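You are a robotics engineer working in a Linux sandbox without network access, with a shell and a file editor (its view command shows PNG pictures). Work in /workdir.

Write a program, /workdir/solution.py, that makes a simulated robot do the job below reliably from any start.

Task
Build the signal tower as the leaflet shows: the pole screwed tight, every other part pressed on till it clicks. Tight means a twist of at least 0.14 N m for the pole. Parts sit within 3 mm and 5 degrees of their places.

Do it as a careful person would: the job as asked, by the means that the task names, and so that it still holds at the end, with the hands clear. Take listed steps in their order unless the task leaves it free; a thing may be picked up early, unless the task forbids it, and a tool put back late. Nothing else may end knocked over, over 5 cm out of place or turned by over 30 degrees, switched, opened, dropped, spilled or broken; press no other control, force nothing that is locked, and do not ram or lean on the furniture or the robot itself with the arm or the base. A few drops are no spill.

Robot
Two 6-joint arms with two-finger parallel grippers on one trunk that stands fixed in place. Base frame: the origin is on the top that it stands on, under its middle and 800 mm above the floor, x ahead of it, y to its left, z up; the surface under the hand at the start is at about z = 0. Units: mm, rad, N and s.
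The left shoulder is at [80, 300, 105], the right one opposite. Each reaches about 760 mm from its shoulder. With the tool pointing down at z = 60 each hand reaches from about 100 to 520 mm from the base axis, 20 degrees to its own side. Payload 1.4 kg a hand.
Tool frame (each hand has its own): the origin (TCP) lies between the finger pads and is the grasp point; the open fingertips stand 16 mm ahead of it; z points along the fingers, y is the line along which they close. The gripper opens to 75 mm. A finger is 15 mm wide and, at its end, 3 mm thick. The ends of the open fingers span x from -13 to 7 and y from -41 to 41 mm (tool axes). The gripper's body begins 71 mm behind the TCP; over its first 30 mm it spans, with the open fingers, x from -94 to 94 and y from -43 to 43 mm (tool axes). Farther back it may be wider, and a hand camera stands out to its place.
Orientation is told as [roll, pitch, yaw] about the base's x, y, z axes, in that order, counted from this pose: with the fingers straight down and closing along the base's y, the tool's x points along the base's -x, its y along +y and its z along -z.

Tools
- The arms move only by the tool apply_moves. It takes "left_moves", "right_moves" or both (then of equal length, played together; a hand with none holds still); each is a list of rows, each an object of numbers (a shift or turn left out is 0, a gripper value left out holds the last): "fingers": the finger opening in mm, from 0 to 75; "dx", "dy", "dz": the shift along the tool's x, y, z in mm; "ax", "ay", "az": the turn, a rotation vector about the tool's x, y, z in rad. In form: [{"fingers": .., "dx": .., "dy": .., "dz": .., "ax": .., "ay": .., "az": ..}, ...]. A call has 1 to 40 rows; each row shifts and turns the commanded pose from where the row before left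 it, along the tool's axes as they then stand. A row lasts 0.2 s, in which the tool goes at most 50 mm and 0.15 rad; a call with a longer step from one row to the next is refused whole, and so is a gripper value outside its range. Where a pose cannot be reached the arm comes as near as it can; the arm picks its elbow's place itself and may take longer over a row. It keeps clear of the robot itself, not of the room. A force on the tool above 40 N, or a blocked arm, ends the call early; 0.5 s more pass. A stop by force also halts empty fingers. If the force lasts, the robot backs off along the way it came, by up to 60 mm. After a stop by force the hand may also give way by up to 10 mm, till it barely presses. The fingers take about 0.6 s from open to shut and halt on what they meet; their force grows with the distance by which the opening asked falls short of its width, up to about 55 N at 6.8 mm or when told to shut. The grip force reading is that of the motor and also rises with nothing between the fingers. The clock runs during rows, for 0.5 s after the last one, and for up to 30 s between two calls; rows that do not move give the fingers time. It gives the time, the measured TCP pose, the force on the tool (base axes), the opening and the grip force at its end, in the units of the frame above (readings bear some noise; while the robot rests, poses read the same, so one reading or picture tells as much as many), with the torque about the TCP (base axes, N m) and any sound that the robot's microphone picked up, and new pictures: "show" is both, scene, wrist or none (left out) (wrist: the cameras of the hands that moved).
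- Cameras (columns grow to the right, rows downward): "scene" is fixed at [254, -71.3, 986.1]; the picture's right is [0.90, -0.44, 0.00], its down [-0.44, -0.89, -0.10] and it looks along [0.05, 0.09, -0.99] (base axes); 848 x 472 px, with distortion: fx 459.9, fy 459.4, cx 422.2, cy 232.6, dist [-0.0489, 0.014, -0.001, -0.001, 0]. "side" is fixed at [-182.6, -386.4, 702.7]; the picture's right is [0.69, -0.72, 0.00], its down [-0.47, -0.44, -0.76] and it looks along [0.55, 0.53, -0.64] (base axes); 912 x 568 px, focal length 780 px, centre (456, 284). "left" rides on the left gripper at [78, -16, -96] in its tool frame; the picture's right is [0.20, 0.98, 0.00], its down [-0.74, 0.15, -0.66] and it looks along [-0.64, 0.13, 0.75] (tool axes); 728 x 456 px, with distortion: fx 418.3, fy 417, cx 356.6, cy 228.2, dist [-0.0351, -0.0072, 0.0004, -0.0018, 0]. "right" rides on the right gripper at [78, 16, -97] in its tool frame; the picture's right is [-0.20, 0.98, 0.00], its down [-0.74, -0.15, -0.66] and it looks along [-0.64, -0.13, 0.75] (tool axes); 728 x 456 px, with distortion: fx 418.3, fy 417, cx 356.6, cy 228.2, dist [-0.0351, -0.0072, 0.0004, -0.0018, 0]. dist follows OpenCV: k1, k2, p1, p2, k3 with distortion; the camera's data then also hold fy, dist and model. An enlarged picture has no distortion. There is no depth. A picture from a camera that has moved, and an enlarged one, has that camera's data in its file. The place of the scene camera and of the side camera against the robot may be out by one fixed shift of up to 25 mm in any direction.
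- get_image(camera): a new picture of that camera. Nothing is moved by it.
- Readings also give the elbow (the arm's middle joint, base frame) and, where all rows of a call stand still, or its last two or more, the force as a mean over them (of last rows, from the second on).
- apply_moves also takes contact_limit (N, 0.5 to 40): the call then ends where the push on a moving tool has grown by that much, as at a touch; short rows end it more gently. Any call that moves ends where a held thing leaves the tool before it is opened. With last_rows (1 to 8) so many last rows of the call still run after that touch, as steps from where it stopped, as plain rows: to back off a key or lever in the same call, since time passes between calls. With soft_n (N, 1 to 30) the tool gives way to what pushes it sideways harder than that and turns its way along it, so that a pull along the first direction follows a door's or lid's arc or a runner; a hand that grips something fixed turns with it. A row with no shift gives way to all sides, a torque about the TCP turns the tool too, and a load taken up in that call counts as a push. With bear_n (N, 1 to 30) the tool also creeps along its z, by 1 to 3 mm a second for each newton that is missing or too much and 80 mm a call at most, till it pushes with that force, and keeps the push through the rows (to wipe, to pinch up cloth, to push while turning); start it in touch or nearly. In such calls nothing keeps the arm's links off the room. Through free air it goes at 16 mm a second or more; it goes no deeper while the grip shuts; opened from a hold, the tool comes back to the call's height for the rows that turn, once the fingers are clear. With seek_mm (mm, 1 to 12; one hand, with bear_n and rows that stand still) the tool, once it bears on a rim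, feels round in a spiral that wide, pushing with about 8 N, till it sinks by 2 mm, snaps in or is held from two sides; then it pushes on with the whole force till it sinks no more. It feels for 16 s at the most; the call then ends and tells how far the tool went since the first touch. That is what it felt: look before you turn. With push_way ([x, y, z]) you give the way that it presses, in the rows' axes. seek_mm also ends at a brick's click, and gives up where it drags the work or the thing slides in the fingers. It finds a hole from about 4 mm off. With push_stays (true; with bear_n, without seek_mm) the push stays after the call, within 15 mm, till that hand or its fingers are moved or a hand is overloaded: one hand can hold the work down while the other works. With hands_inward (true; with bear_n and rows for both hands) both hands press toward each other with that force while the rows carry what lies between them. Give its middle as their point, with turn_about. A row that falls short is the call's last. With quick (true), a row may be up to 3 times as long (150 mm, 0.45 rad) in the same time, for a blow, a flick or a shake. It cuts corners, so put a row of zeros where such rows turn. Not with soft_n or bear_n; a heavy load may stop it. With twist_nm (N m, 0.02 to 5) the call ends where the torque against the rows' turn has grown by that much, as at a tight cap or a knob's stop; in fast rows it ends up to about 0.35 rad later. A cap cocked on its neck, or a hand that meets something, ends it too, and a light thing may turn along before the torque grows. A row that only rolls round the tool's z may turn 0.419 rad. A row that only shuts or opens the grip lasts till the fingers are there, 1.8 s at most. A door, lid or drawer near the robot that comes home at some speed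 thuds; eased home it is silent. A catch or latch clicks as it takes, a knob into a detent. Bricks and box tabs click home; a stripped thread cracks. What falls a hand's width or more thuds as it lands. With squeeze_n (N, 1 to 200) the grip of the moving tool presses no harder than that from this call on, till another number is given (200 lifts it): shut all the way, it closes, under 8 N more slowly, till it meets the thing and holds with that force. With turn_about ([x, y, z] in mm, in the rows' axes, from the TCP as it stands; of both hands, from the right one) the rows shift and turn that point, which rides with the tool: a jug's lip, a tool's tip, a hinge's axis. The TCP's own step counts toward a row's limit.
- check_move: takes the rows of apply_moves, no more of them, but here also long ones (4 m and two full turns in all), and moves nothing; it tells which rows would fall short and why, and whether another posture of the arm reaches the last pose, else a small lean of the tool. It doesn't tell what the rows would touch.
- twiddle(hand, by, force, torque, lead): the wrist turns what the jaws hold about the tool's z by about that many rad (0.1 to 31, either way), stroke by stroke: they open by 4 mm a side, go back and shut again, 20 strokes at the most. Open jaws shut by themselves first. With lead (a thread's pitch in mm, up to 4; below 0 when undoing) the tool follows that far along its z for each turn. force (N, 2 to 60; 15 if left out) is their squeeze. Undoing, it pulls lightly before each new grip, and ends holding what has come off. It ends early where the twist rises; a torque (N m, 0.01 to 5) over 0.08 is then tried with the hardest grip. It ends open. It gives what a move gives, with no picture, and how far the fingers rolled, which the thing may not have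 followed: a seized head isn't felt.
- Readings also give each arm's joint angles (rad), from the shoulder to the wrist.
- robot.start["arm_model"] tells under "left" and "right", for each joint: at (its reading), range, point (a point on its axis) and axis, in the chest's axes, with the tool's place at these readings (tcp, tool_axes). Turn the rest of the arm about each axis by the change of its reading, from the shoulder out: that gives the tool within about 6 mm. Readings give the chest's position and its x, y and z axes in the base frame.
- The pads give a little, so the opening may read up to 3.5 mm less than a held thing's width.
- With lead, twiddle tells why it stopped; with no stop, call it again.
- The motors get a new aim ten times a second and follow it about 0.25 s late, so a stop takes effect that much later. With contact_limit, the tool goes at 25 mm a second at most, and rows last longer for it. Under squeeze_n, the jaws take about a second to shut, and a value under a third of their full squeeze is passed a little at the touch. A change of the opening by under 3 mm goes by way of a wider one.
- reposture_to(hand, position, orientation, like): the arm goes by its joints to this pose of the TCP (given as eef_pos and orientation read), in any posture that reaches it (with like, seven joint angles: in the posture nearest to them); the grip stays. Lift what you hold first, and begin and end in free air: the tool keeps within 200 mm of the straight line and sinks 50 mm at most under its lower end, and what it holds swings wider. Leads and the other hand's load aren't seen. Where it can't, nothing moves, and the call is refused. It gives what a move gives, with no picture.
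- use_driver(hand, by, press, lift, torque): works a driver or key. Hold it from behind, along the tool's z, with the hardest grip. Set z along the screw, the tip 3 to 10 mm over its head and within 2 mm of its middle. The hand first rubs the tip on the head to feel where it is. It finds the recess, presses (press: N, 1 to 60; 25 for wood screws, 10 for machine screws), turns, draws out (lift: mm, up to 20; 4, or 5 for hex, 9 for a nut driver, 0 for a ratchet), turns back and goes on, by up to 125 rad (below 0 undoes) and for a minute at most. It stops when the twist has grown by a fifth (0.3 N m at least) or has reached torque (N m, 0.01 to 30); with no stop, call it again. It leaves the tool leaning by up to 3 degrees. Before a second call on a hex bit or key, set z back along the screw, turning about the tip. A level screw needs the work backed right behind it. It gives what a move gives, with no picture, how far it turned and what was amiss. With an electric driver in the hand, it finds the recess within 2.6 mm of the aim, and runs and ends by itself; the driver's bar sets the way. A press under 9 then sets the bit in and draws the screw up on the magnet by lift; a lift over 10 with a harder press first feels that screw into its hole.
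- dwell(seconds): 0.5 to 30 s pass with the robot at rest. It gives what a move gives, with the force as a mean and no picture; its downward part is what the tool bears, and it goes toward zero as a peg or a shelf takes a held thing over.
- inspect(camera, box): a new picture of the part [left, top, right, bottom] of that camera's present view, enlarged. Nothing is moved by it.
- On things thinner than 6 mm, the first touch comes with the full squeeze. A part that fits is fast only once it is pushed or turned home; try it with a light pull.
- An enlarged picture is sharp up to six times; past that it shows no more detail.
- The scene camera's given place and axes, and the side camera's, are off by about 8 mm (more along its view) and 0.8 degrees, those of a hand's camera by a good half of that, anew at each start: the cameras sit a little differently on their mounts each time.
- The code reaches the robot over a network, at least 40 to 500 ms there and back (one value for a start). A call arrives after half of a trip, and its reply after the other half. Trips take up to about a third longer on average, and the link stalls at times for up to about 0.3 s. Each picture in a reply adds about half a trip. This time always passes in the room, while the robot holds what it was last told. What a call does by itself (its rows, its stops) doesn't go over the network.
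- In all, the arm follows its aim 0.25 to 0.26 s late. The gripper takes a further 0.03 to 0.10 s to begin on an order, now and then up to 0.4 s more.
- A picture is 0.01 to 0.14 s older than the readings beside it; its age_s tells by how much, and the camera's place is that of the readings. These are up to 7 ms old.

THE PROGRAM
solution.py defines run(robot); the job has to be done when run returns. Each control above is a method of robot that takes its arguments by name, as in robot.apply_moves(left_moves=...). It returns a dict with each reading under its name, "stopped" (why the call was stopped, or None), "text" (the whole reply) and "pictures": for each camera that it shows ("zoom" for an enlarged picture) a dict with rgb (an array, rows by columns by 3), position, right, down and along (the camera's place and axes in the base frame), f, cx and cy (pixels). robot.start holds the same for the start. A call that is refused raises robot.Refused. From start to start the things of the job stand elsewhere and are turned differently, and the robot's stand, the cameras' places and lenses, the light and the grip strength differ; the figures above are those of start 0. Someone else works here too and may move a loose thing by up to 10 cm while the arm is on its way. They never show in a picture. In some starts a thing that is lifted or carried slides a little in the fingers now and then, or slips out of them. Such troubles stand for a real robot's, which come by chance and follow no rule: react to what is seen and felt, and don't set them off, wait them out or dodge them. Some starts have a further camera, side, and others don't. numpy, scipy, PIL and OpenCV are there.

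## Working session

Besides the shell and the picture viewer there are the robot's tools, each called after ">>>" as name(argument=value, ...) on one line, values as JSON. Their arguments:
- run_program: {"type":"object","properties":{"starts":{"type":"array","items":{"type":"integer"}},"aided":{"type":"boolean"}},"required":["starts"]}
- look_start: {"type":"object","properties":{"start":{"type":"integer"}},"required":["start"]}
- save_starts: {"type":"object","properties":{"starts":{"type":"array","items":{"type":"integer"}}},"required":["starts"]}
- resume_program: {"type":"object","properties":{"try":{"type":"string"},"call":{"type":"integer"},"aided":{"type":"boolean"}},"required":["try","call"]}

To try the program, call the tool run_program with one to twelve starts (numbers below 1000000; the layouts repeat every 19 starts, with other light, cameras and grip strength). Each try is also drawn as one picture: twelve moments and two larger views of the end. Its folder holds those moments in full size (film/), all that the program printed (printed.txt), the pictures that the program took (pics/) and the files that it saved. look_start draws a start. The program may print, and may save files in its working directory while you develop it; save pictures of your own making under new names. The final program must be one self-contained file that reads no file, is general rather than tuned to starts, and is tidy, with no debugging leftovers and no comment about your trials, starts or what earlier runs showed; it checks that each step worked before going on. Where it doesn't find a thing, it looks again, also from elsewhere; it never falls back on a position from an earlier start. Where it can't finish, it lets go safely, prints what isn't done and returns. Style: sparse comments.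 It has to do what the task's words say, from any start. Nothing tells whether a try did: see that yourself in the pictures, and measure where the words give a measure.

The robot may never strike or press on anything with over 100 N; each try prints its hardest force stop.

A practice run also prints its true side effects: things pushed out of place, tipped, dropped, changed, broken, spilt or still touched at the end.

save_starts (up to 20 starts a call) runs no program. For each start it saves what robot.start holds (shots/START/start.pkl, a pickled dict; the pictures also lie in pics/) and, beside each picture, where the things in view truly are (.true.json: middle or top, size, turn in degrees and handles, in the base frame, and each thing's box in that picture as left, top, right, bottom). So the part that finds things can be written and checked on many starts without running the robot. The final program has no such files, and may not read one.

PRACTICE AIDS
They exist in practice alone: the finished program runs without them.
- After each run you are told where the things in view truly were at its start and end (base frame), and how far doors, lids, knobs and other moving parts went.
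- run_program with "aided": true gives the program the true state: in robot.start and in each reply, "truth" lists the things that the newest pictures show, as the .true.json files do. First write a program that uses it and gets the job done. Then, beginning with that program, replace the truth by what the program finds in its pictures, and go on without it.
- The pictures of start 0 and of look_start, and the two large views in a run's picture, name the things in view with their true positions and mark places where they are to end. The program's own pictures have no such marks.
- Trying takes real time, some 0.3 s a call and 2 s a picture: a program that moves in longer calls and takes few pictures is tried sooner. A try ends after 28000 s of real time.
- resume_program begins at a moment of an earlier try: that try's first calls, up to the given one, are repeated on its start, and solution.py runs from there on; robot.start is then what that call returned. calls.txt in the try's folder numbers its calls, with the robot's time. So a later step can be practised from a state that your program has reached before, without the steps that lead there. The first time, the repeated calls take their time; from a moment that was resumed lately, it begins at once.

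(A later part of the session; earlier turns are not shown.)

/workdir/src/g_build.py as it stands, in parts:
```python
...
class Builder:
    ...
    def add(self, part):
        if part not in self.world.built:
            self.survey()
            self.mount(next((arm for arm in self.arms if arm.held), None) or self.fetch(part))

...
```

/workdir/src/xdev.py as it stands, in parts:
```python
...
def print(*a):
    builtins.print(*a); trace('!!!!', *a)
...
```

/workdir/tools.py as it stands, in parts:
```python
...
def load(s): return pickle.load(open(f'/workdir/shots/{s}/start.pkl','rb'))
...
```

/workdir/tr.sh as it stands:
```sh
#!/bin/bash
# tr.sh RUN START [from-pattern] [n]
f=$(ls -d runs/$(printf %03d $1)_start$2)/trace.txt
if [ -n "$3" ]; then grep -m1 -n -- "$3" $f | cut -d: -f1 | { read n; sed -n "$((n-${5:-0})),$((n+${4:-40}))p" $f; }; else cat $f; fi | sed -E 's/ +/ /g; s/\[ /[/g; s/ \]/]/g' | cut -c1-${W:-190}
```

```bash
cd /workdir && W=330 ./tr.sh 25 9 "plan pole" 16; echo; W=330 ./tr.sh 25 10 "plan pole" 16; echo; grep -n '!!!!' runs/025_start18/trace.txt runs/025_start12/trace.txt | cut -c1-200
```

```text
 plan pole 1.4s left slant -60.0 [22.2 0. 25.5] q [-87. -14. 152. 53. 31. -98.] pick [0.5] mount [1.5] None
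 #86 186s l approach<fetch [148.3 163.7 77.7] lag [0 0 0 0 0 0] F [0.7, -0.8, 1.5] Mz 0.03 op 40.0 0.0 ["left hand out of reach, approached as far as the arm can: row 35 (row 35: the arm would meet the robot's body; short by 3.0 mm and 0.052 rad)"]
!!!! putting on the pole: a pose is out of reach
 #87 195s l park<survey [47.9 634.9 245.7] lag [16 -7 12 -9 -2 5] F [-0.3, 1.3, 1.0] Mz 0.01 op 40.0 0.1 
 survey view 33 3s foot [279.4 16.8 0.] leaflet [540. -2. 0.] gain (1.012+0.01j)
 pole 0.72 [175 171] 97 | terminal unit 0.72 [380 169] 0 | green lamp 0.53 [548 259] 90 | green lens 0.75 [488 -230] 0 | yellow lamp 0.71 [455 321] 84 | yellow lens 0.64 [195 -124] 85 | red lamp 0.69 [280 137] 5 | red lens 0.73 [462 -85] 10 | top cover 0.98 [271 255] 19 | foot 0.95 [278 17] 0
 #94 208s l inspect<locate [189.2 201. 88.4] lag [-7 1 4 -2 -6 -3] F [0.4, 0.3, 0.6] Mz 0.0 op 75.1 0.1 
 view 34 search pole 3.7s [(0.69, 89), (0.69, 89), (0.68, 89), (0.58, 90), (0.57, 90)]
 view 34 refind pole 1.2s [-0.6 0.5 -15.2] turned 8.1 edges 0.69 like 0.69
 #97 222s l park<inspect [45.4 629. 241.2] lag [7 11 -15 -10 3 8] F [-0.4, 0.2, -0.8] Mz -0.01 op 75.1 0.0 
 #99 229s r inspect<locate [193.7 29. 103.3] lag [2 8 0 -4 5 8] F [2.2, 1.1, 1.4] Mz -0.03 op 75.3 0.0 
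 view 35 search pole 3.8s [(0.65, 91), (0.5, 90), (0.46, 70), (0.45, 88), (0.45, 69)]
 view 35 refind pole 2.1s [4.6 7.2 7.] turned 4.6 edges 0.66 like 0.66
 inspect pole (array([177.4, 177.4, 17.1]), 89, array([2.4, 5.7, -4.8])) truth (array([171., 171., 13.]), 90)
 plan pole 1.4s left slant -60.0 [24.2 0. 24.] q [-86. -16. 154. 53. 31. -100.] pick [0.5] mount [1.4] None
 #102 249s r park<approach [64.8 -625.1 226.] lag [-9 -10 0 -1 -1 -1] F [0.1, -0.5, -0.1] Mz 0.0 op 75.3 0.0 
 #104 258s l approach<fetch [166.2 170.7 79.1] lag [0 0 0 0 0 0] F [-0.2, -0.7, 0.3] Mz 0.01 op 40.1 0.0 ["left hand out of reach, approached as far as the arm can: row 37 (row 37: the arm would meet the robot's body; short by 9.0 mm and 0.14 rad)"]

 plan pole 1.4s left slant -60.0 [24.2 0. 19.] q [-91. -12. 153. 60. 27. -79.] pick [0.8] mount [1.7] None
 #94 200s r park<approach [71.2 -620.1 227.1] lag [-15 -2 -2 -3 -2 10] F [0.5, -1.3, 1.3] Mz 0.03 op 75.1 0.1 
 #96 209s l approach<fetch [150.7 184.5 70.2] lag [-14 1 10 5 9 1] F [0.5, -0.6, 0.7] Mz 0.01 op 40.0 0.0 
 view 33 refind pole 0.9s [0.6 -2.3 -3.2] turned 0.9 edges 0.69 like 0.69
 #99 212s l pick<fetch [156.6 189.2 57.2] lag [0 0 0 0 0 0] F [-0.6, -0.7, 0.1] Mz 0.02 op 40.0 0.2 ["left hand out of reach, approached as far as the arm can: row 2 (row 2: the arm would meet the robot's body; short by 9.0 mm and 0.017 rad)"]
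!!!! putting on the pole: a pose is out of reach
 #101 222s l park<survey [67.6 613.8 231.] lag [17 1 8 0 1 -5] F [-0.1, -0.7, 0.3] Mz -0.03 op 40.0 0.0 
 survey view 34 3s foot [386.7 25. 0.] leaflet [524. 120. 0.] gain (1.002-0.01j)
 pole 0.74 [175 204] 95 | terminal unit 0.71 [375 251] 1 | green lamp 0.58 [471 364] 85 | green lens 0.80 [487 -184] 1 | yellow lamp 0.94 [472 286] 0 | yellow lens 0.81 [221 -54] 7 | red lamp 0.89 [480 206] 1 | red lens 0.78 [321 -190] 1 | top cover 0.90 [296 326] 21 | foot 0.94 [387 26] 0
 #110 234s l inspect<locate [188.4 230.3 89.5] lag [-5 -2 10 2 -7 -3] F [0.3, 0.6, 0.6] Mz 0.01 op 75.0 0.0 
 view 35 search pole 4.1s [(0.74, 89), (0.63, 84), (0.59, 91), (0.51, 87), (0.47, 93)]
 view 35 refind pole 1.1s [0.1 -2.1 -10.2] turned 6.4 edges 0.74 like 0.74
 inspect pole (array([175.3, 201.5, 14.3]), 89, array([0. , -2.3, -6.8])) truth (array([176., 204., 12.]), 90)
 plan pole 1.4s left slant 50.0 [-21.4 0. 28.] q [-69. -40. 156. 54. 38. 74.] pick [0.8] mount [2.9] None
 #113 250s l approach<fetch [138.2 180.5 100.7] lag [0 0 0 0 0 0] F [-0.1, 0.0, 0.0] Mz 0.02 op 40.2 0.1 ["left hand out of reach, approached as far as the arm can: row 29 (row 29: the arm would meet the robot's body; short by 14.0 mm and 0.07 rad)"]
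!!!! putting on the pole: a pose is out of reach
 #114 257s l park<survey [61.7 612.2 231.7] lag [-2 1 14 -12 4 2] F [-0.3, 0.1, 1.1] Mz -0.02 op 40.2 0.1 

runs/025_start18/trace.txt:242:!!!! putting on the green lamp: a pose is out of reach
runs/025_start18/trace.txt:262:!!!! putting on the green lamp: a pose is out of reach
runs/025_start18/trace.txt:281:!!!! putting on the green lamp: a pose is out of reach
runs/025_start18/trace.txt:302:!!!! putting on the green lamp: a pose is out of reach
runs/025_start18/trace.txt:556:!!!! The tower is built.
runs/025_start12/trace.txt:119:!!!! putting on the pole: it doesn't go in
runs/025_start12/trace.txt:188:!!!! putting on the pole: it doesn't go in
runs/025_start12/trace.txt:198:!!!! putting on the pole: it sits badly in the fingers
runs/025_start12/trace.txt:466:!!!! putting on the yellow lamp: a pose is out of reach
runs/025_start12/trace.txt:634:!!!! The tower is built.
```

```bash
cd /workdir && grep -n '!!!!\|plan \|HOME\|survey\|inspect' runs/025_start16/trace.txt | sed -E 's/ +/ /g' | cut -c1-220; grep -h "robot's body" runs/025_start*/trace.txt | sed -E 's/ +/ /g' | cut -c1-520 | sort -u | head -30
```

```text
1: #1 4s r park<survey [ 65.7 -625.6 231.1] lag [ 8 -13 15 -13 -13 -14] F [0.0, -0.7, 1.3] Mz 0.05 op 74.8 0.0 
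2: #3 9s l park<survey [ 68.3 625.4 227.3] lag [ 9 -9 -3 1 -10 -5] F [0.3, 1.5, 0.4] Mz 0.03 op 75.2 0.0 
3: survey view 0 33s foot [214.3 44.5 0. ] leaflet [470. 82. 0.] gain (1+0j)
37: #70 140s r park<survey [ 83.3 -614.2 213.4] lag [-5 -2 -9 -1 -2 3] F [-1.2, -1.0, -0.2] Mz -0.01 op 74.8 0.0 
38: survey view 29 3s foot [214.3 44.5 0. ] leaflet [470. 82. 0.] gain (1+0j)
40: survey view 30 3s foot [229.4 38.6 0. ] leaflet [470. 82. 0.] gain (1+0j)
42: #87 164s r inspect<locate [160.3 221.9 117.4] lag [ 3 9 15 -11 9 -9] F [-0.7, 0.5, 0.6] Mz -0.04 op 74.8 0.1 
45: inspect pole (array([145.4, 285.9, 20.3]), 90, array([8.9, 5.6, 0.9])) truth (array([139., 283., 12.]), 90)
46: plan pole 3.5s left slant 80.0 [-27.6 0. 14.9] q [-46. -19. 147. 67. 28. 46.] pick [2.2] mount [166.3] ('staging', array([415.5, 126.8, 12.3]), array([-0.5, -0.9, 0. ]))
63: #109 220s l inspect<fetch [384. 103.1 84.8] lag [ 3 16 -17 -1 -9 -11] F [-2.1, 0.4, -0.5] Mz 0.04 op 74.3 0.0 
66: #112 231s l inspect<fetch [362.3 159.3 98.9] lag [ 4 -12 11 -7 -11 -7] F [1.7, -0.7, -0.3] Mz 0.01 op 74.3 0.0 
69: inspect pole (array([395.4, 101. , 13.5]), 90, array([-4.6, 1. , 1.1])) truth (array([392., 98., 13.]), 90)
70: plan pole 1.3s left slant -60.0 [24.2 0. 24. ] q [-48. 40. 85. 66. 28. -69.] pick [0.4] mount [1.4] None
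95: HOME pole left calls 3 latched False off [-1.2 0.2 -0.4] slant -59.0 q [-68. -26. 156. -6. 23. 15.]
100: #141 296s l park<inspect [ 61.8 624.8 231.2] lag [-2 -5 6 -8 3 1] F [0.2, 0.6, 0.8] Mz -0.02 op 39.7 0.1 
101: #143 302s r inspect<stands [238.7 8.9 128.3] lag [-2 11 1 6 11 11] F [0.0, -0.7, -0.7] Mz -0.02 op 74.8 0.1 
104: inspect pole (array([229.9, 38.7, 62. ]), 1, array([-3.4, 2.2, 2.7])) truth (array([227., 39., 59.]), 0)
224: #272 518s l park<survey [ 62.6 626.1 230.6] lag [ 4 -13 13 -12 -5 -3] F [0.8, 1.3, -0.2] Mz 0.05 op 39.7 0.0 
225: survey view 43 3s foot [233.1 36.6 0. ] leaflet [470. 82. 0.] gain (1.006-0.031j)
227: #281 530s l inspect<locate [263.4 301.6 94.8] lag [-7 -4 7 0 6 3] F [1.0, 0.2, 0.9] Mz -0.03 op 74.7 0.0 
230: inspect terminal unit (array([275.3, 298.6, 30.3]), 1, array([-8.8, -4.7, 4.7])) truth (array([274., 297., 31.]), 0)
231: plan terminal unit 0.8s left slant -10.0 [ 3. 0. 21.7] q [ -1. -8. 132. 47. 0. -2.] pick [0.] mount [0.] None
250: HOME terminal unit left calls 2 latched True off [-1.7 -0. 1.8] slant -10.0 q [-57. 9. 99. 62. 0. 1.]
255: #305 579s l park<survey [ 61.2 621.2 230. ] lag [ -3 4 -2 -15 2 2] F [0.0, -0.9, -0.8] Mz 0.01 op 65.0 0.1 
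256: survey view 50 4s foot [232.1 36.4 0. ] leaflet [470. 82. 0.] gain (0.992-0.023j)
258: #314 591s l inspect<locate [370.1 345.8 93.9] lag [-12 11 4 8 7 13] F [-0.6, 0.2, -0.9] Mz -0.04 op 74.9 0.0 
261: #317 598s l inspect<locate [360.4 398. 110.6] lag [ 5 8 -13 9 -7 -9] F [-1.4, -2.1, -1.2] Mz 0.02 op 74.9 0.1 
264: inspect green lamp (array([389.8, 353. , 15.7]), 0, array([ 0.2, 5.7, -5.9])) truth (array([391., 351., 16.]), 0)
265: plan green lamp 0.5s left slant -20.0 [ 8.2 0. 27.6] q [ 9. 8. 117. 34. 1. 2.] pick [0.] mount [0.2] None
284: HOME green lamp left calls 2 latched True off [0.3 0.9 0.3] slant -22.8 q [-56. -3. 106. 55. 0. 1.]
289: #341 642s l park<survey [ 64.6 623.2 227.2] lag [ 12 -7 -1 -13 -10 -6] F [1.0, 0.3, 0.4] Mz 0.0 op 31.5 0.0 
290: survey view 58 3s foot [232.3 38.7 0. ] leaflet [470. 82. 0.] gain (0.992-0.014j)
292: #350 654s r inspect<locate [ 292. -104.1 101.2] lag [ 9 7 7 -5 -7 0] F [0.1, -0.1, 0.7] Mz -0.02 op 74.8 0.1 
295: inspect green lens (array([308.8, -93.2, 35.6]), 0, array([-1.2, -4.2, 5.3])) truth (array([307., -93., 36.]), 0)
296: plan green lens 0.6s right slant -20.0 [ 7.9 0. 26.6] q [ 41. 3. 120. 37. 1. 4.] pick [0.] mount [0.] None
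316: HOME green lens right calls 3 latched True off [-1.4 2.1 2.7] slant -20.4 q [65. 14. 86. 60. 0. -0.]
321: #375 699s r park<survey [ 78. -615.6 212.6] lag [ 11 -5 -11 4 -3 -15] F [0.6, -1.1, 0.6] Mz 0.02 op 64.6 0.0 
322: survey view 65 3s foot [233. 39.8 0. ] leaflet [470. 82. 0.] gain (0.995-0.019j)
324: #384 710s l inspect<locate [403.5 293.6 91.7] lag [-4 12 -8 6 6 8] F [-1.5, -0.5, -0.8] Mz 0.01 op 75.1 0.0 
327: inspect yellow lamp (array([423., 293., 28.]), 1, array([-3.7, -1.7, 6.4])) truth (array([423., 291., 28.]), 0)
328: plan yellow lamp 0.5s left slant -30.0 [10.5 0. 28.2] q [ -2. 5. 121. 24. 4. 5.] pick [0.] mount [0.1] None
348: HOME yellow lamp left calls 2 latched True off [-0.2 0.4 1.3] slant -31.9 q [-57. -12. 106. 54. 1. 1.]
353: #409 751s l park<survey [ 62.1 625.3 235.7] lag [ 1 -6 22 -16 0 1] F [-0.1, 0.2, 1.1] Mz -0.01 op 31.6 0.0 
354: survey view 72 3s foot [222.6 36.3 0. ] leaflet [470. 82. 0.] gain (0.991-0.018j)
356: #418 762s r inspect<locate [ 155.1 -225.9 100.8] lag [ 9 -8 7 13 7 -4] F [0.6, -0.9, 1.4] Mz 0.02 op 75.0 0.1 
359: #421 778s r park<inspect [ 82.4 -618.4 216.2] lag [ 3 -19 14 -6 -12 -1] F [0.6, -1.2, 1.1] Mz -0.02 op 75.0 0.0 
360: #423 787s l inspect<locate [ 146.8 -161.9 120.7] lag [ 1 8 -2 5 -10 1] F [-1.0, 2.6, -0.9] Mz -0.04 op 74.5 0.0 
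363: inspect yellow lens (array([ 146.8, -220.7, 31.3]), 90, array([ 4. , -1. , 0.4])) truth (array([ 146., -220., 25.]), 90)
364: plan yellow lens 0.4s right slant 70.0 [-21.6 0. 17.9] q [ 87. -22. 145. 67. -34. -48.] pick [5.1] mount [5.4] None
372:!!!! putting on the yellow lens: the fingers met something
373: #435 826s r park<survey [ 140.4 -216.8 34.1] lag [0 0 0 0 0 0] F [-0.5, 1.1, -1.5] Mz -0.13 op 64.0 0.0 ["right hand out of reach, approached as far as the arm can: row 1 (row 1: the arm would meet the robot's body;
374:!!!! putting on the yellow lens: a pose is out of reach
375: #436 827s r park<survey [ 140.5 -216.8 34.1] lag [0 0 0 0 0 0] F [-0.6, 1.3, -1.2] Mz -0.13 op 64.0 0.0 ["right hand out of reach, approached as far as the arm can: row 1 (row 1: the arm would meet the robot's body;
376:!!!! putting on the yellow lens: a pose is out of reach
377: #437 828s r park<survey [ 140.5 -216.8 34.2] lag [0 0 0 0 0 0] F [-0.1, 0.5, -1.4] Mz -0.14 op 64.0 0.1 ["right hand out of reach, approached as far as the arm can: row 1 (row 1: the arm would meet the robot's body;
378:!!!! putting on the yellow lens: a pose is out of reach
379: #438 829s r park<survey [ 140.5 -216.7 34.2] lag [0 0 0 0 0 0] F [-0.8, 0.3, -1.4] Mz -0.09 op 64.0 0.1 ["right hand out of reach, approached as far as the arm can: row 1 (row 1: the arm would meet the robot's body;
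380:!!!! putting on the yellow lens: a pose is out of reach
381: #439 830s r park<survey [ 140.5 -216.7 34.3] lag [0 0 0 0 0 0] F [-0.5, 0.2, -0.5] Mz -0.14 op 64.0 0.1 ["right hand out of reach, approached as far as the arm can: row 1 (row 1: the arm would meet the robot's body;
382:!!!! putting on the yellow lens: a pose is out of reach
383: #440 830s r park<survey [ 140.5 -216.7 34.3] lag [0 0 0 0 0 0] F [-1.3, -0.6, -1.2] Mz -0.05 op 64.0 0.0 ["right hand out of reach, approached as far as the arm can: row 1 (row 1: the arm would meet the robot's body
384:!!!! putting on the yellow lens: a pose is out of reach
385: #441 832s r park<survey [ 140.5 -216.7 34.3] lag [0 0 0 0 0 0] F [-0.6, 0.8, -1.0] Mz -0.12 op 64.0 0.0 ["right hand out of reach, approached as far as the arm can: row 1 (row 1: the arm would meet the robot's body;
386:!!!! putting on the yellow lens: a pose is out of reach
387: #442 832s r park<survey [ 140.5 -216.7 34.4] lag [0 0 0 0 0 0] F [-0.5, 1.4, -2.1] Mz -0.13 op 64.0 0.2 ["right hand out of reach, approached as far as the arm can: row 1 (row 1: the arm would meet the robot's body;
388:!!!! putting on the yellow lens: a pose is out of reach
389: #443 840s r park<survey [ 87.5 -617.5 226.8] lag [-12 -9 41 -21 -12 7] F [-0.6, -1.3, 1.2] Mz 0.04 op 64.0 0.1 
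390: survey view 76 3s foot [222.6 36.3 0. ] leaflet [470. 82. 0.] gain (0.994-0.016j)
392: #452 853s r inspect<locate [ 161.4 -239.1 100.9] lag [10 -7 12 -3 5 2] F [1.9, 0.6, 0.0] Mz 0.01 op 75.1 0.0 
395: inspect yellow lens (array([ 143.4, -219.7, 24.3]), 90, array([-3.4, 1.4, -6.6])) truth (array([ 146., -220., 25.]), 90)
396: plan yellow lens 1.8s left slant -120.0 [19.9 0. -6.5] q [-78. 39. 77. 38. -21. -65.] pick [0.8] mount [inf] ('staging', array([412. , 120.8, 24.5]), array([-0.5, -0.9, 0. ]))
414: #473 910s l inspect<fetch [380.4 118.7 93.6] lag [ -5 18 -21 -1 7 8] F [-1.5, 1.0, -0.4] Mz -0.01 op 74.9 0.0 
417: inspect yellow lens (array([397.4, 98.8, 24.6]), 90, array([-2.6, -1.2, 0.1])) truth (array([394., 98., 25.]), 90)
418: plan yellow lens 0.4s left slant -60.0 [19.9 0. 16.5] q [-49. 30. 100. 47. 33. -68.] pick [0.7] mount [0.9] None
437: HOME yellow lens left calls 3 latched True off [-0.5 0.8 -1.1] slant -60.7 q [-39. -26. 129. 26. -39. -27.]
442: #497 961s l park<survey [ 63.3 623.3 236.4] lag [ 3 7 12 -11 6 12] F [1.0, -0.4, 0.7] Mz 0.0 op 64.4 0.1 
443: survey view 86 3s foot [232.6 39.2 0. ] leaflet [470. 82. 0.] gain (0.995-0.018j)
445: #506 972s l inspect<locate [333.9 230.3 92.6] lag [-3 15 -5 13 7 4] F [-0.7, 1.8, -0.4] Mz -0.02 op 75.2 0.0 
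448: inspect red lamp (array([353.5, 226.3, 28.8]), 1, array([-0.6, -1.2, 7.2])) truth (array([353., 225., 28.]), 0)
449: plan red lamp 0.6s left slant -30.0 [10.5 0. 28.2] q [-13. -9. 134. 25. -4. -8.] pick [0.] mount [0.1] None
469: HOME red lamp left calls 3 latched True off [-0.1 0.1 0.3] slant -31.6 q [-56. -9. 94. 64. 1. 1.]
474: #531 1015s l park<survey [ 64.3 624.6 228.2] lag [ 8 -3 -6 0 -4 -6] F [0.6, 0.9, 0.6] Mz 0.04 op 31.3 0.0 
475: survey view 93 4s foot [223.2 35.8 0. ] leaflet [470. 82. 0.] gain (0.994-0.018j)
477: #540 1030s r inspect<locate [424. -39.8 101.1] lag [ 3 31 -38 22 -7 2] F [-2.4, -1.7, -1.3] Mz 0.02 op 75.1 0.1 
480: inspect red lens (array([453.7, -24.7, 25.7]), 89, array([ 6.9, 0.8, -4.8])) truth (array([451., -24., 25.]), 90)
481: plan red lens 0.6s right slant -70.0 [21.6 0. 17.9] q [ 51. 50. 63. 62. -35. 39.] pick [0.6] mount [1.3] None
495:!!!! putting on the red lens: the tower is not where it was
498: #558 1077s r park<survey [ 82.6 -620.6 218.4] lag [ -1 -17 15 5 -7 -8] F [0.4, -0.9, -0.6] Mz 0.03 op 48.2 52.2 
499: survey view 99 4s foot [223.2 35.8 0. ] leaflet [470. 82. 0.] gain (0.995-0.017j)
505:!!!! putting on the red lens: the tower is not where it was
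508: #573 1105s r park<survey [ 87.3 -618.1 220. ] lag [-22 -15 23 -10 7 6] F [-0.5, -1.1, 0.3] Mz 0.02 op 48.2 52.8 
509: survey view 102 4s foot [223.2 35.8 0. ] leaflet [470. 82. 0.] gain (0.995-0.017j)
515:!!!! putting on the red lens: the tower is not where it was
518: #588 1133s r park<survey [ 196.4 -605.7 238.2] lag [0 0 0 0 0 0] F [-0.2, 0.2, -0.2] Mz 0.0 op 0.0 41.7 stopped in row 28 (right hand): the held thing left the tool; the commanded pose is now the measured one ['hear
519:!!!! putting on the red lens: stopped in row 28 (right hand): the held thing left the tool; the commanded pose is now the measured one
523: #592 1140s r park<survey [ 83.1 -615.4 222.9] lag [ -6 1 19 -12 1 -2] F [0.4, -0.9, 0.3] Mz -0.03 op 14.9 0.0 
524: survey view 105 7s foot [223.2 35.8 0. ] leaflet [470. 82. 0.] gain (0.995-0.017j)
526: #601 1156s l inspect<locate [263.2 128.4 128.6] lag [-7 15 3 -7 -5 0] F [-1.7, 0.2, -0.9] Mz -0.03 op 75.2 0.0 
529: inspect red lens None truth (array([ 83., -486., 25.]), 90)
530:!!!! putting on the red lens: it is not in sight
533: #606 1177s l park<survey [ 62.9 624.8 230.8] lag [ 2 -8 9 -12 6 12] F [1.0, 1.1, 1.2] Mz -0.01 op 75.2 0.0 
534: survey view 107 4s foot [223.2 35.8 0. ] leaflet [470. 82. 0.] gain (0.995-0.017j)
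536: #615 1190s l inspect<locate [286.8 82. 94.3] lag [ -1 8 -16 17 -4 6] F [-1.5, 0.4, -1.2] Mz -0.05 op 75.2 0.0 
539: inspect red lens None truth (array([ 83., -486., 25.]), 90)
540:!!!! putting on the red lens: it is not in sight
543: #620 1212s l park<survey [ 66.9 625.3 231.5] lag [ 16 -15 21 -21 -5 -13] F [0.8, -0.3, 0.6] Mz 0.03 op 75.2 0.1 
544: survey view 109 5s foot [223.2 35.8 0. ] leaflet [470. 82. 0.] gain (0.995-0.017j)
546: #629 1229s l inspect<locate [296.5 102.2 98.5] lag [-5 4 11 -9 -5 -3] F [0.7, -0.1, 0.9] Mz 0.01 op 75.2 0.0 
549: inspect red lens None truth (array([ 83., -486., 25.]), 90)
561: #661 1317s l park<inspect [ 64.3 621.7 223.2] lag [ 5 -5 -14 -10 5 -3] F [0.6, -0.4, -1.3] Mz -0.01 op 75.2 0.0 
562: #663 1322s r inspect<sweep [ 324.9 -223.3 87.6] lag [ 11 -9 14 -16 -7 -8] F [0.7, 0.6, 0.9] Mz 0.03 op 74.7 0.0 
565: inspect red lens None truth (array([ 83., -486., 25.]), 90)
568:!!!! putting on the red lens: it is not in sight
571: #673 1361s l park<survey [ 63.5 626.1 230.7] lag [ 1 -17 18 -17 7 -3] F [0.5, 0.5, 0.2] Mz 0.02 op 75.2 0.1 
572: survey view 120 7s foot [223.2 35.8 0. ] leaflet [470. 82. 0.] gain (0.995-0.017j)
574: #682 1380s r inspect<locate [293.2 -24.9 97.3] lag [-4 20 3 -5 12 13] F [-1.0, -1.2, 1.0] Mz 0.01 op 74.7 0.0 
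577: inspect red lens None truth (array([ 83., -486., 25.]), 90)
578:!!!! putting on the red lens: it is not in sight
581: #687 1406s r park<survey [ 84.1 -616.1 214.2] lag [ -2 -8 -3 0 -15 -9] F [0.7, -1.4, 0.9] Mz -0.01 op 74.7 0.2 
582: survey view 122 6s foot [223.2 35.8 0. ] leaflet [470. 82. 0.] gain (0.995-0.017j)
584: #696 1422s l inspect<locate [278.5 140. 122.7] lag [ 2 7 15 4 -5 1] F [0.2, 1.2, 0.5] Mz 0.01 op 75.2 0.1 
587: inspect red lens None truth (array([ 83., -486., 25.]), 90)
588:!!!! putting on the red lens: it is not in sight
591: #701 1447s l park<survey [ 61.5 625.1 226.4] lag [-7 -8 -6 -1 13 3] F [0.1, 0.5, 0.0] Mz -0.02 op 75.2 0.0 
592: survey view 124 7s foot [223.2 35.8 0. ] leaflet [470. 82. 0.] gain (0.995-0.017j)
594: #710 1465s l inspect<locate [247.6 226.7 95. ] lag [ 1 -8 5 16 -9 -10] F [1.6, 0.1, 0.3] Mz 0.0 op 75.2 0.0 
597: inspect red lens None truth (array([ 83., -486., 25.]), 90)
609: #742 1560s l park<inspect [ 64.4 622.3 224.7] lag [ 3 -4 -12 -8 7 -4] F [-0.6, 0.6, 0.1] Mz -0.03 op 75.2 0.0 
610: #744 1565s r inspect<sweep [ 354.1 -254.6 99. ] lag [ -5 11 -13 11 9 15] F [-1.2, -0.7, -0.8] Mz -0.01 op 74.7 0.0 
613: inspect red lens None truth (array([ 83., -486., 25.]), 90)
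616:!!!! putting on the red lens: it is not in sight
620:!!!! Not done: putting on the red lens, putting on the top cover
 #104 258s l approach<fetch [166.2 170.7 79.1] lag [0 0 0 0 0 0] F [-0.2, -0.7, 0.3] Mz 0.01 op 40.1 0.0 ["left hand out of reach, approached as far as the arm can: row 37 (row 37: the arm would meet the robot's body; short by 9.0 mm and 0.14 rad)"]
 #113 250s l approach<fetch [138.2 180.5 100.7] lag [0 0 0 0 0 0] F [-0.1, 0.0, 0.0] Mz 0.02 op 40.2 0.1 ["left hand out of reach, approached as far as the arm can: row 29 (row 29: the arm would meet the robot's body; short by 14.0 mm and 0.07 rad)"]
 #120 321s l approach<fetch [148.3 162. 81.1] lag [0 0 0 0 0 0] F [0.7, 0.4, 0.8] Mz 0.03 op 40.0 0.0 ["left hand out of reach, approached as far as the arm can: row 33 (row 33: the arm would meet the robot's body; short by 5.0 mm and 0.14 rad)"]
 #131 311s l approach<fetch [143.7 202.2 69.2] lag [0 0 0 0 0 0] F [0.2, -0.6, 0.5] Mz 0.02 op 40.2 0.0 ["left hand out of reach, approached as far as the arm can: row 28 (row 28: the arm would meet the robot's body; short by 3.0 mm and 0.017 rad)"]
 #143 431s l approach<fetch [159.2 169.5 77.3] lag [0 0 0 0 0 0] F [-0.1, 0.9, 1.1] Mz 0.0 op 40.0 0.1 ["left hand out of reach, approached as far as the arm can: row 37 (row 37: the arm would meet the robot's body; short by 7.0 mm and 0.122 rad)"]
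 #151 378s l approach<fetch [152.9 197.9 81.8] lag [0 0 0 0 0 0] F [0.4, -1.2, 0.1] Mz 0.0 op 40.3 0.1 ["left hand out of reach, approached as far as the arm can: row 29 (row 29: the arm would meet the robot's body; short by 7.0 mm and 0.035 rad)"]
 #159 497s l approach<fetch [147.5 161.3 82.2] lag [0 0 0 0 0 0] F [0.2, -0.4, -0.1] Mz 0.0 op 40.1 0.0 ["left hand out of reach, approached as far as the arm can: row 32 (row 32: the arm would meet the robot's body; short by 6.0 mm and 0.14 rad)"]
 #166 416s l approach<fetch [136.7 182.4 105.7] lag [0 0 0 0 0 0] F [-0.8, -0.6, 0.1] Mz -0.03 op 39.8 0.0 ["left hand out of reach, approached as far as the arm can: row 26 (row 26: the arm would meet the robot's body; short by 12.0 mm and 0.052 rad)"]
 #182 604s l approach<fetch [159.2 169. 75.9] lag [0 0 0 0 0 0] F [0.9, 0.3, -0.2] Mz 0.01 op 40.0 0.1 ["left hand out of reach, approached as far as the arm can: row 37 (row 37: the arm would meet the robot's body; short by 6.0 mm and 0.105 rad)"]
 #184 478s l approach<fetch [142.7 200.6 67.6] lag [0 0 0 0 0 0] F [-0.4, -0.4, 1.0] Mz -0.01 op 39.8 0.0 ["left hand out of reach, approached as far as the arm can: row 28 (row 28: the arm would meet the robot's body; short by 4.0 mm and 0.017 rad)"]
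 #198 665s l approach<fetch [148.7 162.1 82.8] lag [0 0 0 0 0 0] F [1.0, -0.2, 0.3] Mz 0.01 op 40.2 0.0 ["left hand out of reach, approached as far as the arm can: row 32 (row 32: the arm would meet the robot's body; short by 2.0 mm and 0.052 rad)"]
 #204 546s l approach<fetch [154.7 198.5 81.2] lag [0 0 0 0 0 0] F [0.4, -0.6, -0.1] Mz -0.02 op 40.1 0.0 ["left hand out of reach, approached as far as the arm can: row 27 (row 27: the arm would meet the robot's body; short by 8.0 mm and 0.052 rad)"]
 #214 724s l approach<fetch [155.5 167.3 84.9] lag [0 0 0 0 0 0] F [-0.4, 0.0, 0.1] Mz 0.02 op 40.1 0.1 ["left hand out of reach, approached as far as the arm can: row 18 (row 18: the arm would meet the robot's body; short by 6.0 mm and 0.122 rad)"]
 #219 582s l approach<fetch [138.3 183.2 102.7] lag [0 0 0 0 0 0] F [-0.8, 0.9, 0.2] Mz 0.02 op 39.7 0.0 ["left hand out of reach, approached as far as the arm can: row 29 (row 29: the arm would meet the robot's body; short by 16.0 mm and 0.07 rad)"]
 #233 785s l pick<fetch [151. 164.4 49.6] lag [0 0 0 0 0 0] F [-1.5, -0.3, 1.5] Mz 0.06 op 40.1 0.0 ["left hand out of reach, approached as far as the arm can: row 3 (row 3: the arm would meet the robot's body; short by 10.0 mm and 0.017 rad)"]
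 #234 624s l approach<fetch [144. 200.3 69.7] lag [0 0 0 0 0 0] F [0.9, -0.5, 0.5] Mz 0.01 op 39.7 0.1 ["left hand out of reach, approached as far as the arm can: row 28 (row 28: the arm would meet the robot's body; short by 5.0 mm and 0.035 rad)"]
 #247 655s l approach<fetch [139.1 183. 104.6] lag [0 0 0 0 0 0] F [0.1, 1.1, 0.0] Mz 0.03 op 39.9 0.0 ["left hand out of reach, approached as far as the arm can: row 19 (row 19: the arm would meet the robot's body; short by 17.0 mm and 0.07 rad)"]
 #247 827s l approach<fetch [117.3 164.2 82.8] lag [0 0 0 0 0 0] F [0.4, 0.2, 0.1] Mz -0.04 op 39.9 0.0 ["left hand out of reach, approached as far as the arm can: row 16 (row 16: the arm would meet the robot's body; short by 7.0 mm and 0.052 rad)"]
 #294 535s l approach<fetch [173.4 264.9 74.3] lag [0 0 0 0 0 0] F [0.8, 0.5, -0.2] Mz -0.04 op 32.1 0.1 ["left hand out of reach, approached as far as the arm can: row 18 (row 18: the arm would meet the robot's body; short by 14.0 mm and 0.035 rad)"]
 #319 616s l approach<fetch [160.8 245. 86.3] lag [0 0 0 0 0 0] F [0.5, -0.6, 1.5] Mz -0.02 op 31.9 0.0 ["left hand out of reach, approached as far as the arm can: row 14 (row 14: the arm would meet the robot's body; short by 6.0 mm and 0.105 rad)"]
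 #342 681s l approach<fetch [167.3 249.3 82. ] lag [0 0 0 0 0 0] F [-0.3, 0.0, 0.5] Mz 0.0 op 31.6 0.0 ["left hand out of reach, approached as far as the arm can: row 13 (row 13: the arm would meet the robot's body; short by 5.0 mm and 0.07 rad)"]
 #369 766s l approach<fetch [172.3 266.4 77.2] lag [0 0 0 0 0 0] F [0.6, 0.7, 0.7] Mz -0.01 op 32.0 0.0 ["left hand out of reach, approached as far as the arm can: row 20 (row 20: the arm would meet the robot's body; short by 15.0 mm and 0.035 rad)"]
 #435 826s r park<survey [ 140.4 -216.8 34.1] lag [0 0 0 0 0 0] F [-0.5, 1.1, -1.5] Mz -0.13 op 64.0 0.0 ["right hand out of reach, approached as far as the arm can: row 1 (row 1: the arm would meet the robot's body; short by 34.0 mm and 0.035 rad)"]
 #436 827s r park<survey [ 140.5 -216.8 34.1] lag [0 0 0 0 0 0] F [-0.6, 1.3, -1.2] Mz -0.13 op 64.0 0.0 ["right hand out of reach, approached as far as the arm can: row 1 (row 1: the arm would meet the robot's body; short by 20.0 mm and 0.0 rad)"]
 #437 828s r park<survey [ 140.5 -216.8 34.2] lag [0 0 0 0 0 0] F [-0.1, 0.5, -1.4] Mz -0.14 op 64.0 0.1 ["right hand out of reach, approached as far as the arm can: row 1 (row 1: the arm would meet the robot's body; short by 20.0 mm and 0.0 rad)"]
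 #438 829s r park<survey [ 140.5 -216.7 34.2] lag [0 0 0 0 0 0] F [-0.8, 0.3, -1.4] Mz -0.09 op 64.0 0.1 ["right hand out of reach, approached as far as the arm can: row 1 (row 1: the arm would meet the robot's body; short by 19.0 mm and 0.0 rad)"]
 #439 830s r park<survey [ 140.5 -216.7 34.3] lag [0 0 0 0 0 0] F [-0.5, 0.2, -0.5] Mz -0.14 op 64.0 0.1 ["right hand out of reach, approached as far as the arm can: row 1 (row 1: the arm would meet the robot's body; short by 21.0 mm and 0.0 rad)"]
 #440 830s r park<survey [ 140.5 -216.7 34.3] lag [0 0 0 0 0 0] F [-1.3, -0.6, -1.2] Mz -0.05 op 64.0 0.0 ["right hand out of reach, approached as far as the arm can: row 1 (row 1: the arm would meet the robot's body; short by 19.0 mm and 0.0 rad)"]
 #441 832s r park<survey [ 140.5 -216.7 34.3] lag [0 0 0 0 0 0] F [-0.6, 0.8, -1.0] Mz -0.12 op 64.0 0.0 ["right hand out of reach, approached as far as the arm can: row 1 (row 1: the arm would meet the robot's body; short by 21.0 mm and 0.0 rad)"]
 #442 832s r park<survey [ 140.5 -216.7 34.4] lag [0 0 0 0 0 0] F [-0.5, 1.4, -2.1] Mz -0.13 op 64.0 0.2 ["right hand out of reach, approached as far as the arm can: row 1 (row 1: the arm would meet the robot's body; short by 20.0 mm and 0.0 rad)"]
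```

```bash
cd /workdir && sed -n '364,372p;481,523p' runs/025_start16/trace.txt | sed -E 's/ +/ /g' | cut -c1-330; cat see.py
```

```text
 plan yellow lens 0.4s right slant 70.0 [-21.6 0. 17.9] q [ 87. -22. 145. 67. -34. -48.] pick [5.1] mount [5.4] None
 #426 810s l park<approach [ 63.8 625.7 227.7] lag [ 2 -4 -9 6 6 -3] F [0.2, 0.8, 0.9] Mz 0.0 op 74.5 0.0 
 #428 818s r approach<fetch [ 110. -204.4 83. ] lag [ 6 -11 7 16 -10 -4] F [0.4, 0.5, -0.2] Mz 0.03 op 64.0 0.1 
 view 75 refind yellow lens 0.7s [ 1.7 1.1 -4.1] turned 0.6 edges 0.83 like 0.82
 #431 821s r pick<fetch [ 130.1 -215. 56.1] lag [ 0 0 10 -14 -7 -1] F [-0.9, 0.3, 0.0] Mz 0.0 op 64.0 0.1 
 #432 823s r pick<fetch [ 140.6 -215.3 35.1] lag [ -7 5 17 -11 -23 21] F [-2.1, 1.5, 1.6] Mz -0.21 op 64.0 0.0 
 #433 824s r pick<fetch [ 140.7 -217. 33.1] lag [ -3 0 13 -4 -23 21] F [-2.2, 0.7, 1.7] Mz -0.23 op 64.0 0.0 
 #434 825s r pick<fetch [ 140.7 -217.1 33.3] lag [ 2 -19 9 7 -23 21] F [-1.3, 1.8, 0.3] Mz -0.17 op 64.0 0.1 
!!!! putting on the yellow lens: the fingers met something
 plan red lens 0.6s right slant -70.0 [21.6 0. 17.9] q [ 51. 50. 63. 62. -35. 39.] pick [0.6] mount [1.3] None
 #543 1048s r approach<fetch [420.5 -7.6 86. ] lag [ 3 20 1 -10 -13 0] F [-0.1, -0.3, 0.3] Mz 0.01 op 64.1 0.0 
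 view 95 refind red lens 0.6s [0. 0.3 1.6] turned 0.4 edges 0.78 like 0.78
 #546 1052s r pick<fetch [436.6 -15.5 57.2] lag [-3 15 10 -9 -7 5] F [-0.4, 0.2, 0.5] Mz 0.03 op 64.1 0.0 
 #547 1054s r pick<fetch [448. -23.4 35.9] lag [-5 15 6 -9 3 5] F [-0.2, 0.2, 0.4] Mz -0.01 op 64.1 0.1 
 #548 1055s r pick<fetch [448.1 -23.5 35.7] lag [ -5 13 7 -10 4 4] F [0.2, -0.3, 0.8] Mz 0.01 op 48.5 53.5 
 #549 1056s r pick<fetch [448.2 -23.6 35.7] lag [ -5 13 7 -10 4 4] F [-0.3, -1.0, 2.0] Mz 0.0 op 48.5 53.6 
 #550 1058s r pick<fetch [448.5 -21.1 65.5] lag [ -2 -17 1 1 5 1] F [-0.5, -0.1, -0.4] Mz 0.0 op 48.5 54.4 
 view 96 refind red lens 0.9s [2.1 0.1 0.9] turned 0.5 edges 0.75 like 0.75
 view 96 hold [2.2 0.3 0.8] slant -69.8 -> -69.4 y 0.0 edges 0.75
 #552 1064s r sight_tower<mount [224.7 24.3 260.9] lag [ 4 -11 17 -29 14 -5] F [0.9, 1.9, 1.1] Mz 0.02 op 48.5 53.6 
 view 97 refind red lens 1.1s [ 0. 0.1 -0.1] turned 0.1 edges 0.73 like 0.73
 view 97 hold [ 0. -0. -0.1] slant -69.4 -> -69.4 y 0.0 edges 0.73
 view 98 refind yellow lens 0.4s [0. 0. 0.] turned 0.0 edges 0.00 like 0.00
!!!! putting on the red lens: the tower is not where it was
 #556 1069s r recover<persist [224. 24.9 258.9] lag [ 1 -11 8 -21 14 -4] F [0.9, -0.8, 0.8] Mz -0.02 op 48.5 53.9 
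 #557 1070s r back_off<recover [224.9 24.9 294.8] lag [ 3 6 -18 8 -2 0] F [-0.4, -1.5, -0.8] Mz -0.02 op 48.5 53.6 
 #558 1077s r park<survey [ 82.6 -620.6 218.4] lag [ -1 -17 15 5 -7 -8] F [0.4, -0.9, -0.6] Mz 0.03 op 48.2 52.2 
 survey view 99 4s foot [223.2 35.8 0. ] leaflet [470. 82. 0.] gain (0.995-0.017j)
 top cover 0.97 [214 224] 14 | foot 0.76 [229 36] 0
 #567 1093s r sight_tower<mount [223. 26.9 257.8] lag [ 0 -14 2 -8 8 8] F [1.5, 0.5, 0.4] Mz -0.03 op 48.2 52.1 
 view 100 refind red lens 1.0s [-0.6 -0. 0.8] turned 1.2 edges 0.75 like 0.75
 view 100 hold [-0.4 0. 0.4] slant -69.4 -> -68.2 y 0.0 edges 0.75
 view 101 refind yellow lens 0.5s [0. 0. 0.] turned 0.0 edges 0.00 like 0.00
!!!! putting on the red lens: the tower is not where it was
 #571 1097s r recover<persist [222.7 26.1 259.2] lag [ 2 -9 2 -9 5 7] F [0.0, 0.3, -0.4] Mz -0.02 op 48.2 53.0 
 #572 1098s r back_off<recover [222.6 25.8 296. ] lag [ 2 6 -14 2 -4 -1] F [0.1, 0.0, -1.0] Mz 0.04 op 48.2 52.4 
 #573 1105s r park<survey [ 87.3 -618.1 220. ] lag [-22 -15 23 -10 7 6] F [-0.5, -1.1, 0.3] Mz 0.02 op 48.2 52.8 
 survey view 102 4s foot [223.2 35.8 0. ] leaflet [470. 82. 0.] gain (0.995-0.017j)
 top cover 0.97 [214 224] 14 | foot 0.76 [229 36] 0
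 #582 1121s r sight_tower<mount [220.9 25.9 261. ] lag [ 17 -12 15 -24 -16 -9] F [1.0, 0.9, 0.5] Mz -0.01 op 48.0 52.0 
 view 103 refind red lens 0.8s [ 0.1 -0.2 3.7] turned 1.7 edges 0.70 like 0.70
 view 103 hold [ 0.3 -0.2 3.1] slant -68.2 -> -66.5 y -0.2 edges 0.70
 view 104 refind yellow lens 0.5s [0. 0. 0.] turned 0.0 edges 0.00 like 0.00
!!!! putting on the red lens: the tower is not where it was
 #586 1125s r recover<persist [217.5 26.6 259.1] lag [ 3 -9 6 -19 -5 -6] F [0.4, 1.8, 0.1] Mz -0.02 op 48.0 51.7 
 #587 1127s r back_off<recover [218.2 27. 296. ] lag [ 3 1 -8 -1 -2 0] F [-0.3, -0.8, -2.2] Mz 0.04 op 48.0 51.7 
 #588 1133s r park<survey [ 196.4 -605.7 238.2] lag [0 0 0 0 0 0] F [-0.2, 0.2, -0.2] Mz 0.0 op 0.0 41.7 stopped in row 28 (right hand): the held thing left the tool; the commanded pose is now the measured one ['heard: thud', 'stopped in row 28 (right hand): the held thing left the tool; the commanded pose is now the measured on
!!!! putting on the red lens: stopped in row 28 (right hand): the held thing left the tool; the commanded pose is now the measured one
 #589 1135s r recover<persist [ 197.3 -605.3 238.1] lag [-3 0 -1 0 -1 -1] F [-1.1, 0.2, -0.6] Mz -0.02 op 0.0 41.5 
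 #590 1136s r recover<persist [ 197.2 -605.4 238.2] lag [-1 0 -1 1 -3 -3] F [-0.1, 0.6, -1.4] Mz -0.01 op 14.9 0.1 
 #591 1138s r back_off<recover [ 184.3 -570.8 279.9] lag [ -5 -2 -19 19 0 0] F [-0.6, 0.1, 0.3] Mz 0.0 op 14.9 0.1 
 #592 1140s r park<survey [ 83.1 -615.4 222.9] lag [ -6 1 19 -12 1 -2] F [0.4, -0.9, 0.3] Mz -0.03 op 14.9 0.0 
# usage: see.py RUNDIR n1 n2 ... [-c cols] [-z scale]  -> v/see.png
import sys; from lib import *
def views(d):
    out=[]; f=open(d+'/views.pkl','rb')
    while True:
        try: out.append(pickle.load(f))
        except Exception: return out
def marks(d):
    out={}; f=open(d+'/marks.pkl','rb')
    while True:
        try: n,s,p,a=pickle.load(f); out.setdefault(n,[]).append((globals()[s],Pose(p,a)))
        except Exception: return out
def getview(rec):
    tag,pic,t,R,extra=rec; pic=dict(pic); pic['rgb']=cv2.imdecode(pic['rgb'],1); v=View(pic,t,R); v.extra=extra; v.tag=tag
    if 'pose' in extra:
        (p,Rt),o=extra['pose'],extra['opening']; v.blockers=[lambda X: in_fingers((X-p)@Rt,o,1.5)]
    return v
def rundir(k): return glob.glob(f'/workdir/runs/{int(k):03d}_*')[0] if '_' not in str(k) else glob.glob('/workdir/runs/%03d_start%s'%(int(k.split('_')[0]),k.split('_')[1]))[0]
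if __name__=='__main__':
    a=sys.argv[1:]; cols,z,plain=2,1.,False
    if '-c' in a: i=a.index('-c'); cols=int(a[i+1]); del a[i:i+2]
    if '-z' in a: i=a.index('-z'); z=float(a[i+1]); del a[i:i+2]
    if '-p' in a: a.remove('-p'); plain=True
    ims=[]
    for x in a:
        if x.startswith('r'): d=rundir(x[1:]); V,M=views(d),marks(d); name=x; continue
        n=int(x); v=getview(V[n]); im=v.rgb.copy()
        for sh,pose in ([] if plain else M.get(n,[])): draw(v,sh,pose,im)
        cv2.putText(im,f'{name} {n} {v.tag}',(4,18),0,.6,(255,0,255),2); ims.append(im)
    sheet(ims,cols,'/workdir/v/see.png',z)
```

```bash
cd /workdir && python - <<'E'
import pickle
L=pickle.load(open('runs/024_start16/self.pkl','rb'))
print(len(L))
seen=set()
for n,a,p,t in L[:400]:
    k=t[:30]
    if len(seen)<7 and k not in seen: seen.add(k); print(n,repr(t[:900])); print()
E
head -c 1500 runs/025_start9/calls.txt; ls runs/025_start9
```

```text
102
left 'every row is in reach'

left "left hand would fall short: row 15 (row 15: the arm would meet the robot's body; short by 7.0 mm and 0.035 rad; no clear posture reaches the last pose from here; it does with the tool turned by [0.017, 0.244, 0.105] rad about the base axes)"

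1 3.8 s apply_moves
2 4.6 s reposture_to
3 8.5 s apply_moves
4 9.3 s reposture_to
5 9.4 s get_image
6 10.0 s inspect
7 10.6 s inspect
8 11.0 s inspect
9 11.4 s inspect
10 45.9 s apply_moves
11 46.7 s reposture_to
12 46.8 s get_image
13 47.6 s inspect
14 51.4 s apply_moves
15 52.2 s reposture_to
16 52.3 s get_image
17 53.3 s inspect
18 56.5 s apply_moves
19 57.2 s reposture_to
20 57.4 s get_image
21 58.2 s inspect
22 62.1 s apply_moves
23 62.9 s reposture_to
24 63.0 s get_image
25 63.9 s inspect
26 70.6 s apply_moves
27 71.4 s reposture_to
28 71.5 s get_image
29 72.3 s inspect
30 74.8 s apply_moves
31 75.6 s reposture_to
32 75.7 s get_image
33 76.6 s inspect
34 79.5 s apply_moves
35 80.3 s reposture_to
36 80.4 s get_image
37 81.2 s inspect
38 88.8 s apply_moves
39 89.6 s reposture_to
40 94.2 s apply_moves
41 95.0 s reposture_to
42 95.1 s get_image
43 95.8 s inspect
44 99.6 s apply_moves
45 100.4 s reposture_to
46 100.5 s get_image
47 101.5 s inspect
48 104.5 s apply_moves
49 105.3 s reposture_to
50 105.4 s get_image
51 106.3 s inspect
52 110.2 s apply_moves
53 111.0 s reposture_to
54 111.1 s get_image
55 112.0 s inspect
56 114.8 s apply_moves
57 115.7 s reposture_to
58 115.8 s get_image
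59 116.5 s inspect
60 122.8 s apply_moves
61 123.5 s reposture_to
62 123.6 s get_image
63 124.6 s inspect
64 126.8 s apply_moves
65 127.6 s reposture_to
66 127.7 s get_image
67 128.7 s inspect
68 137.2 s apply_moves
69 138.0 s reposture_to
70 138.1 s get_image
71 138.6 s inspect
72 139.1 s inspcalls.txt
film
film.png
marks.pkl
pics
printed.txt
solution.py
trace.txt
views.pkl
```

```bash
cd /workdir && export OMP_NUM_THREADS=1 OPENBLAS_NUM_THREADS=1 && python see.py r25_16 75 96 97 98 103 104 -c 3 -z 0.7
```

```text
(no output)
```

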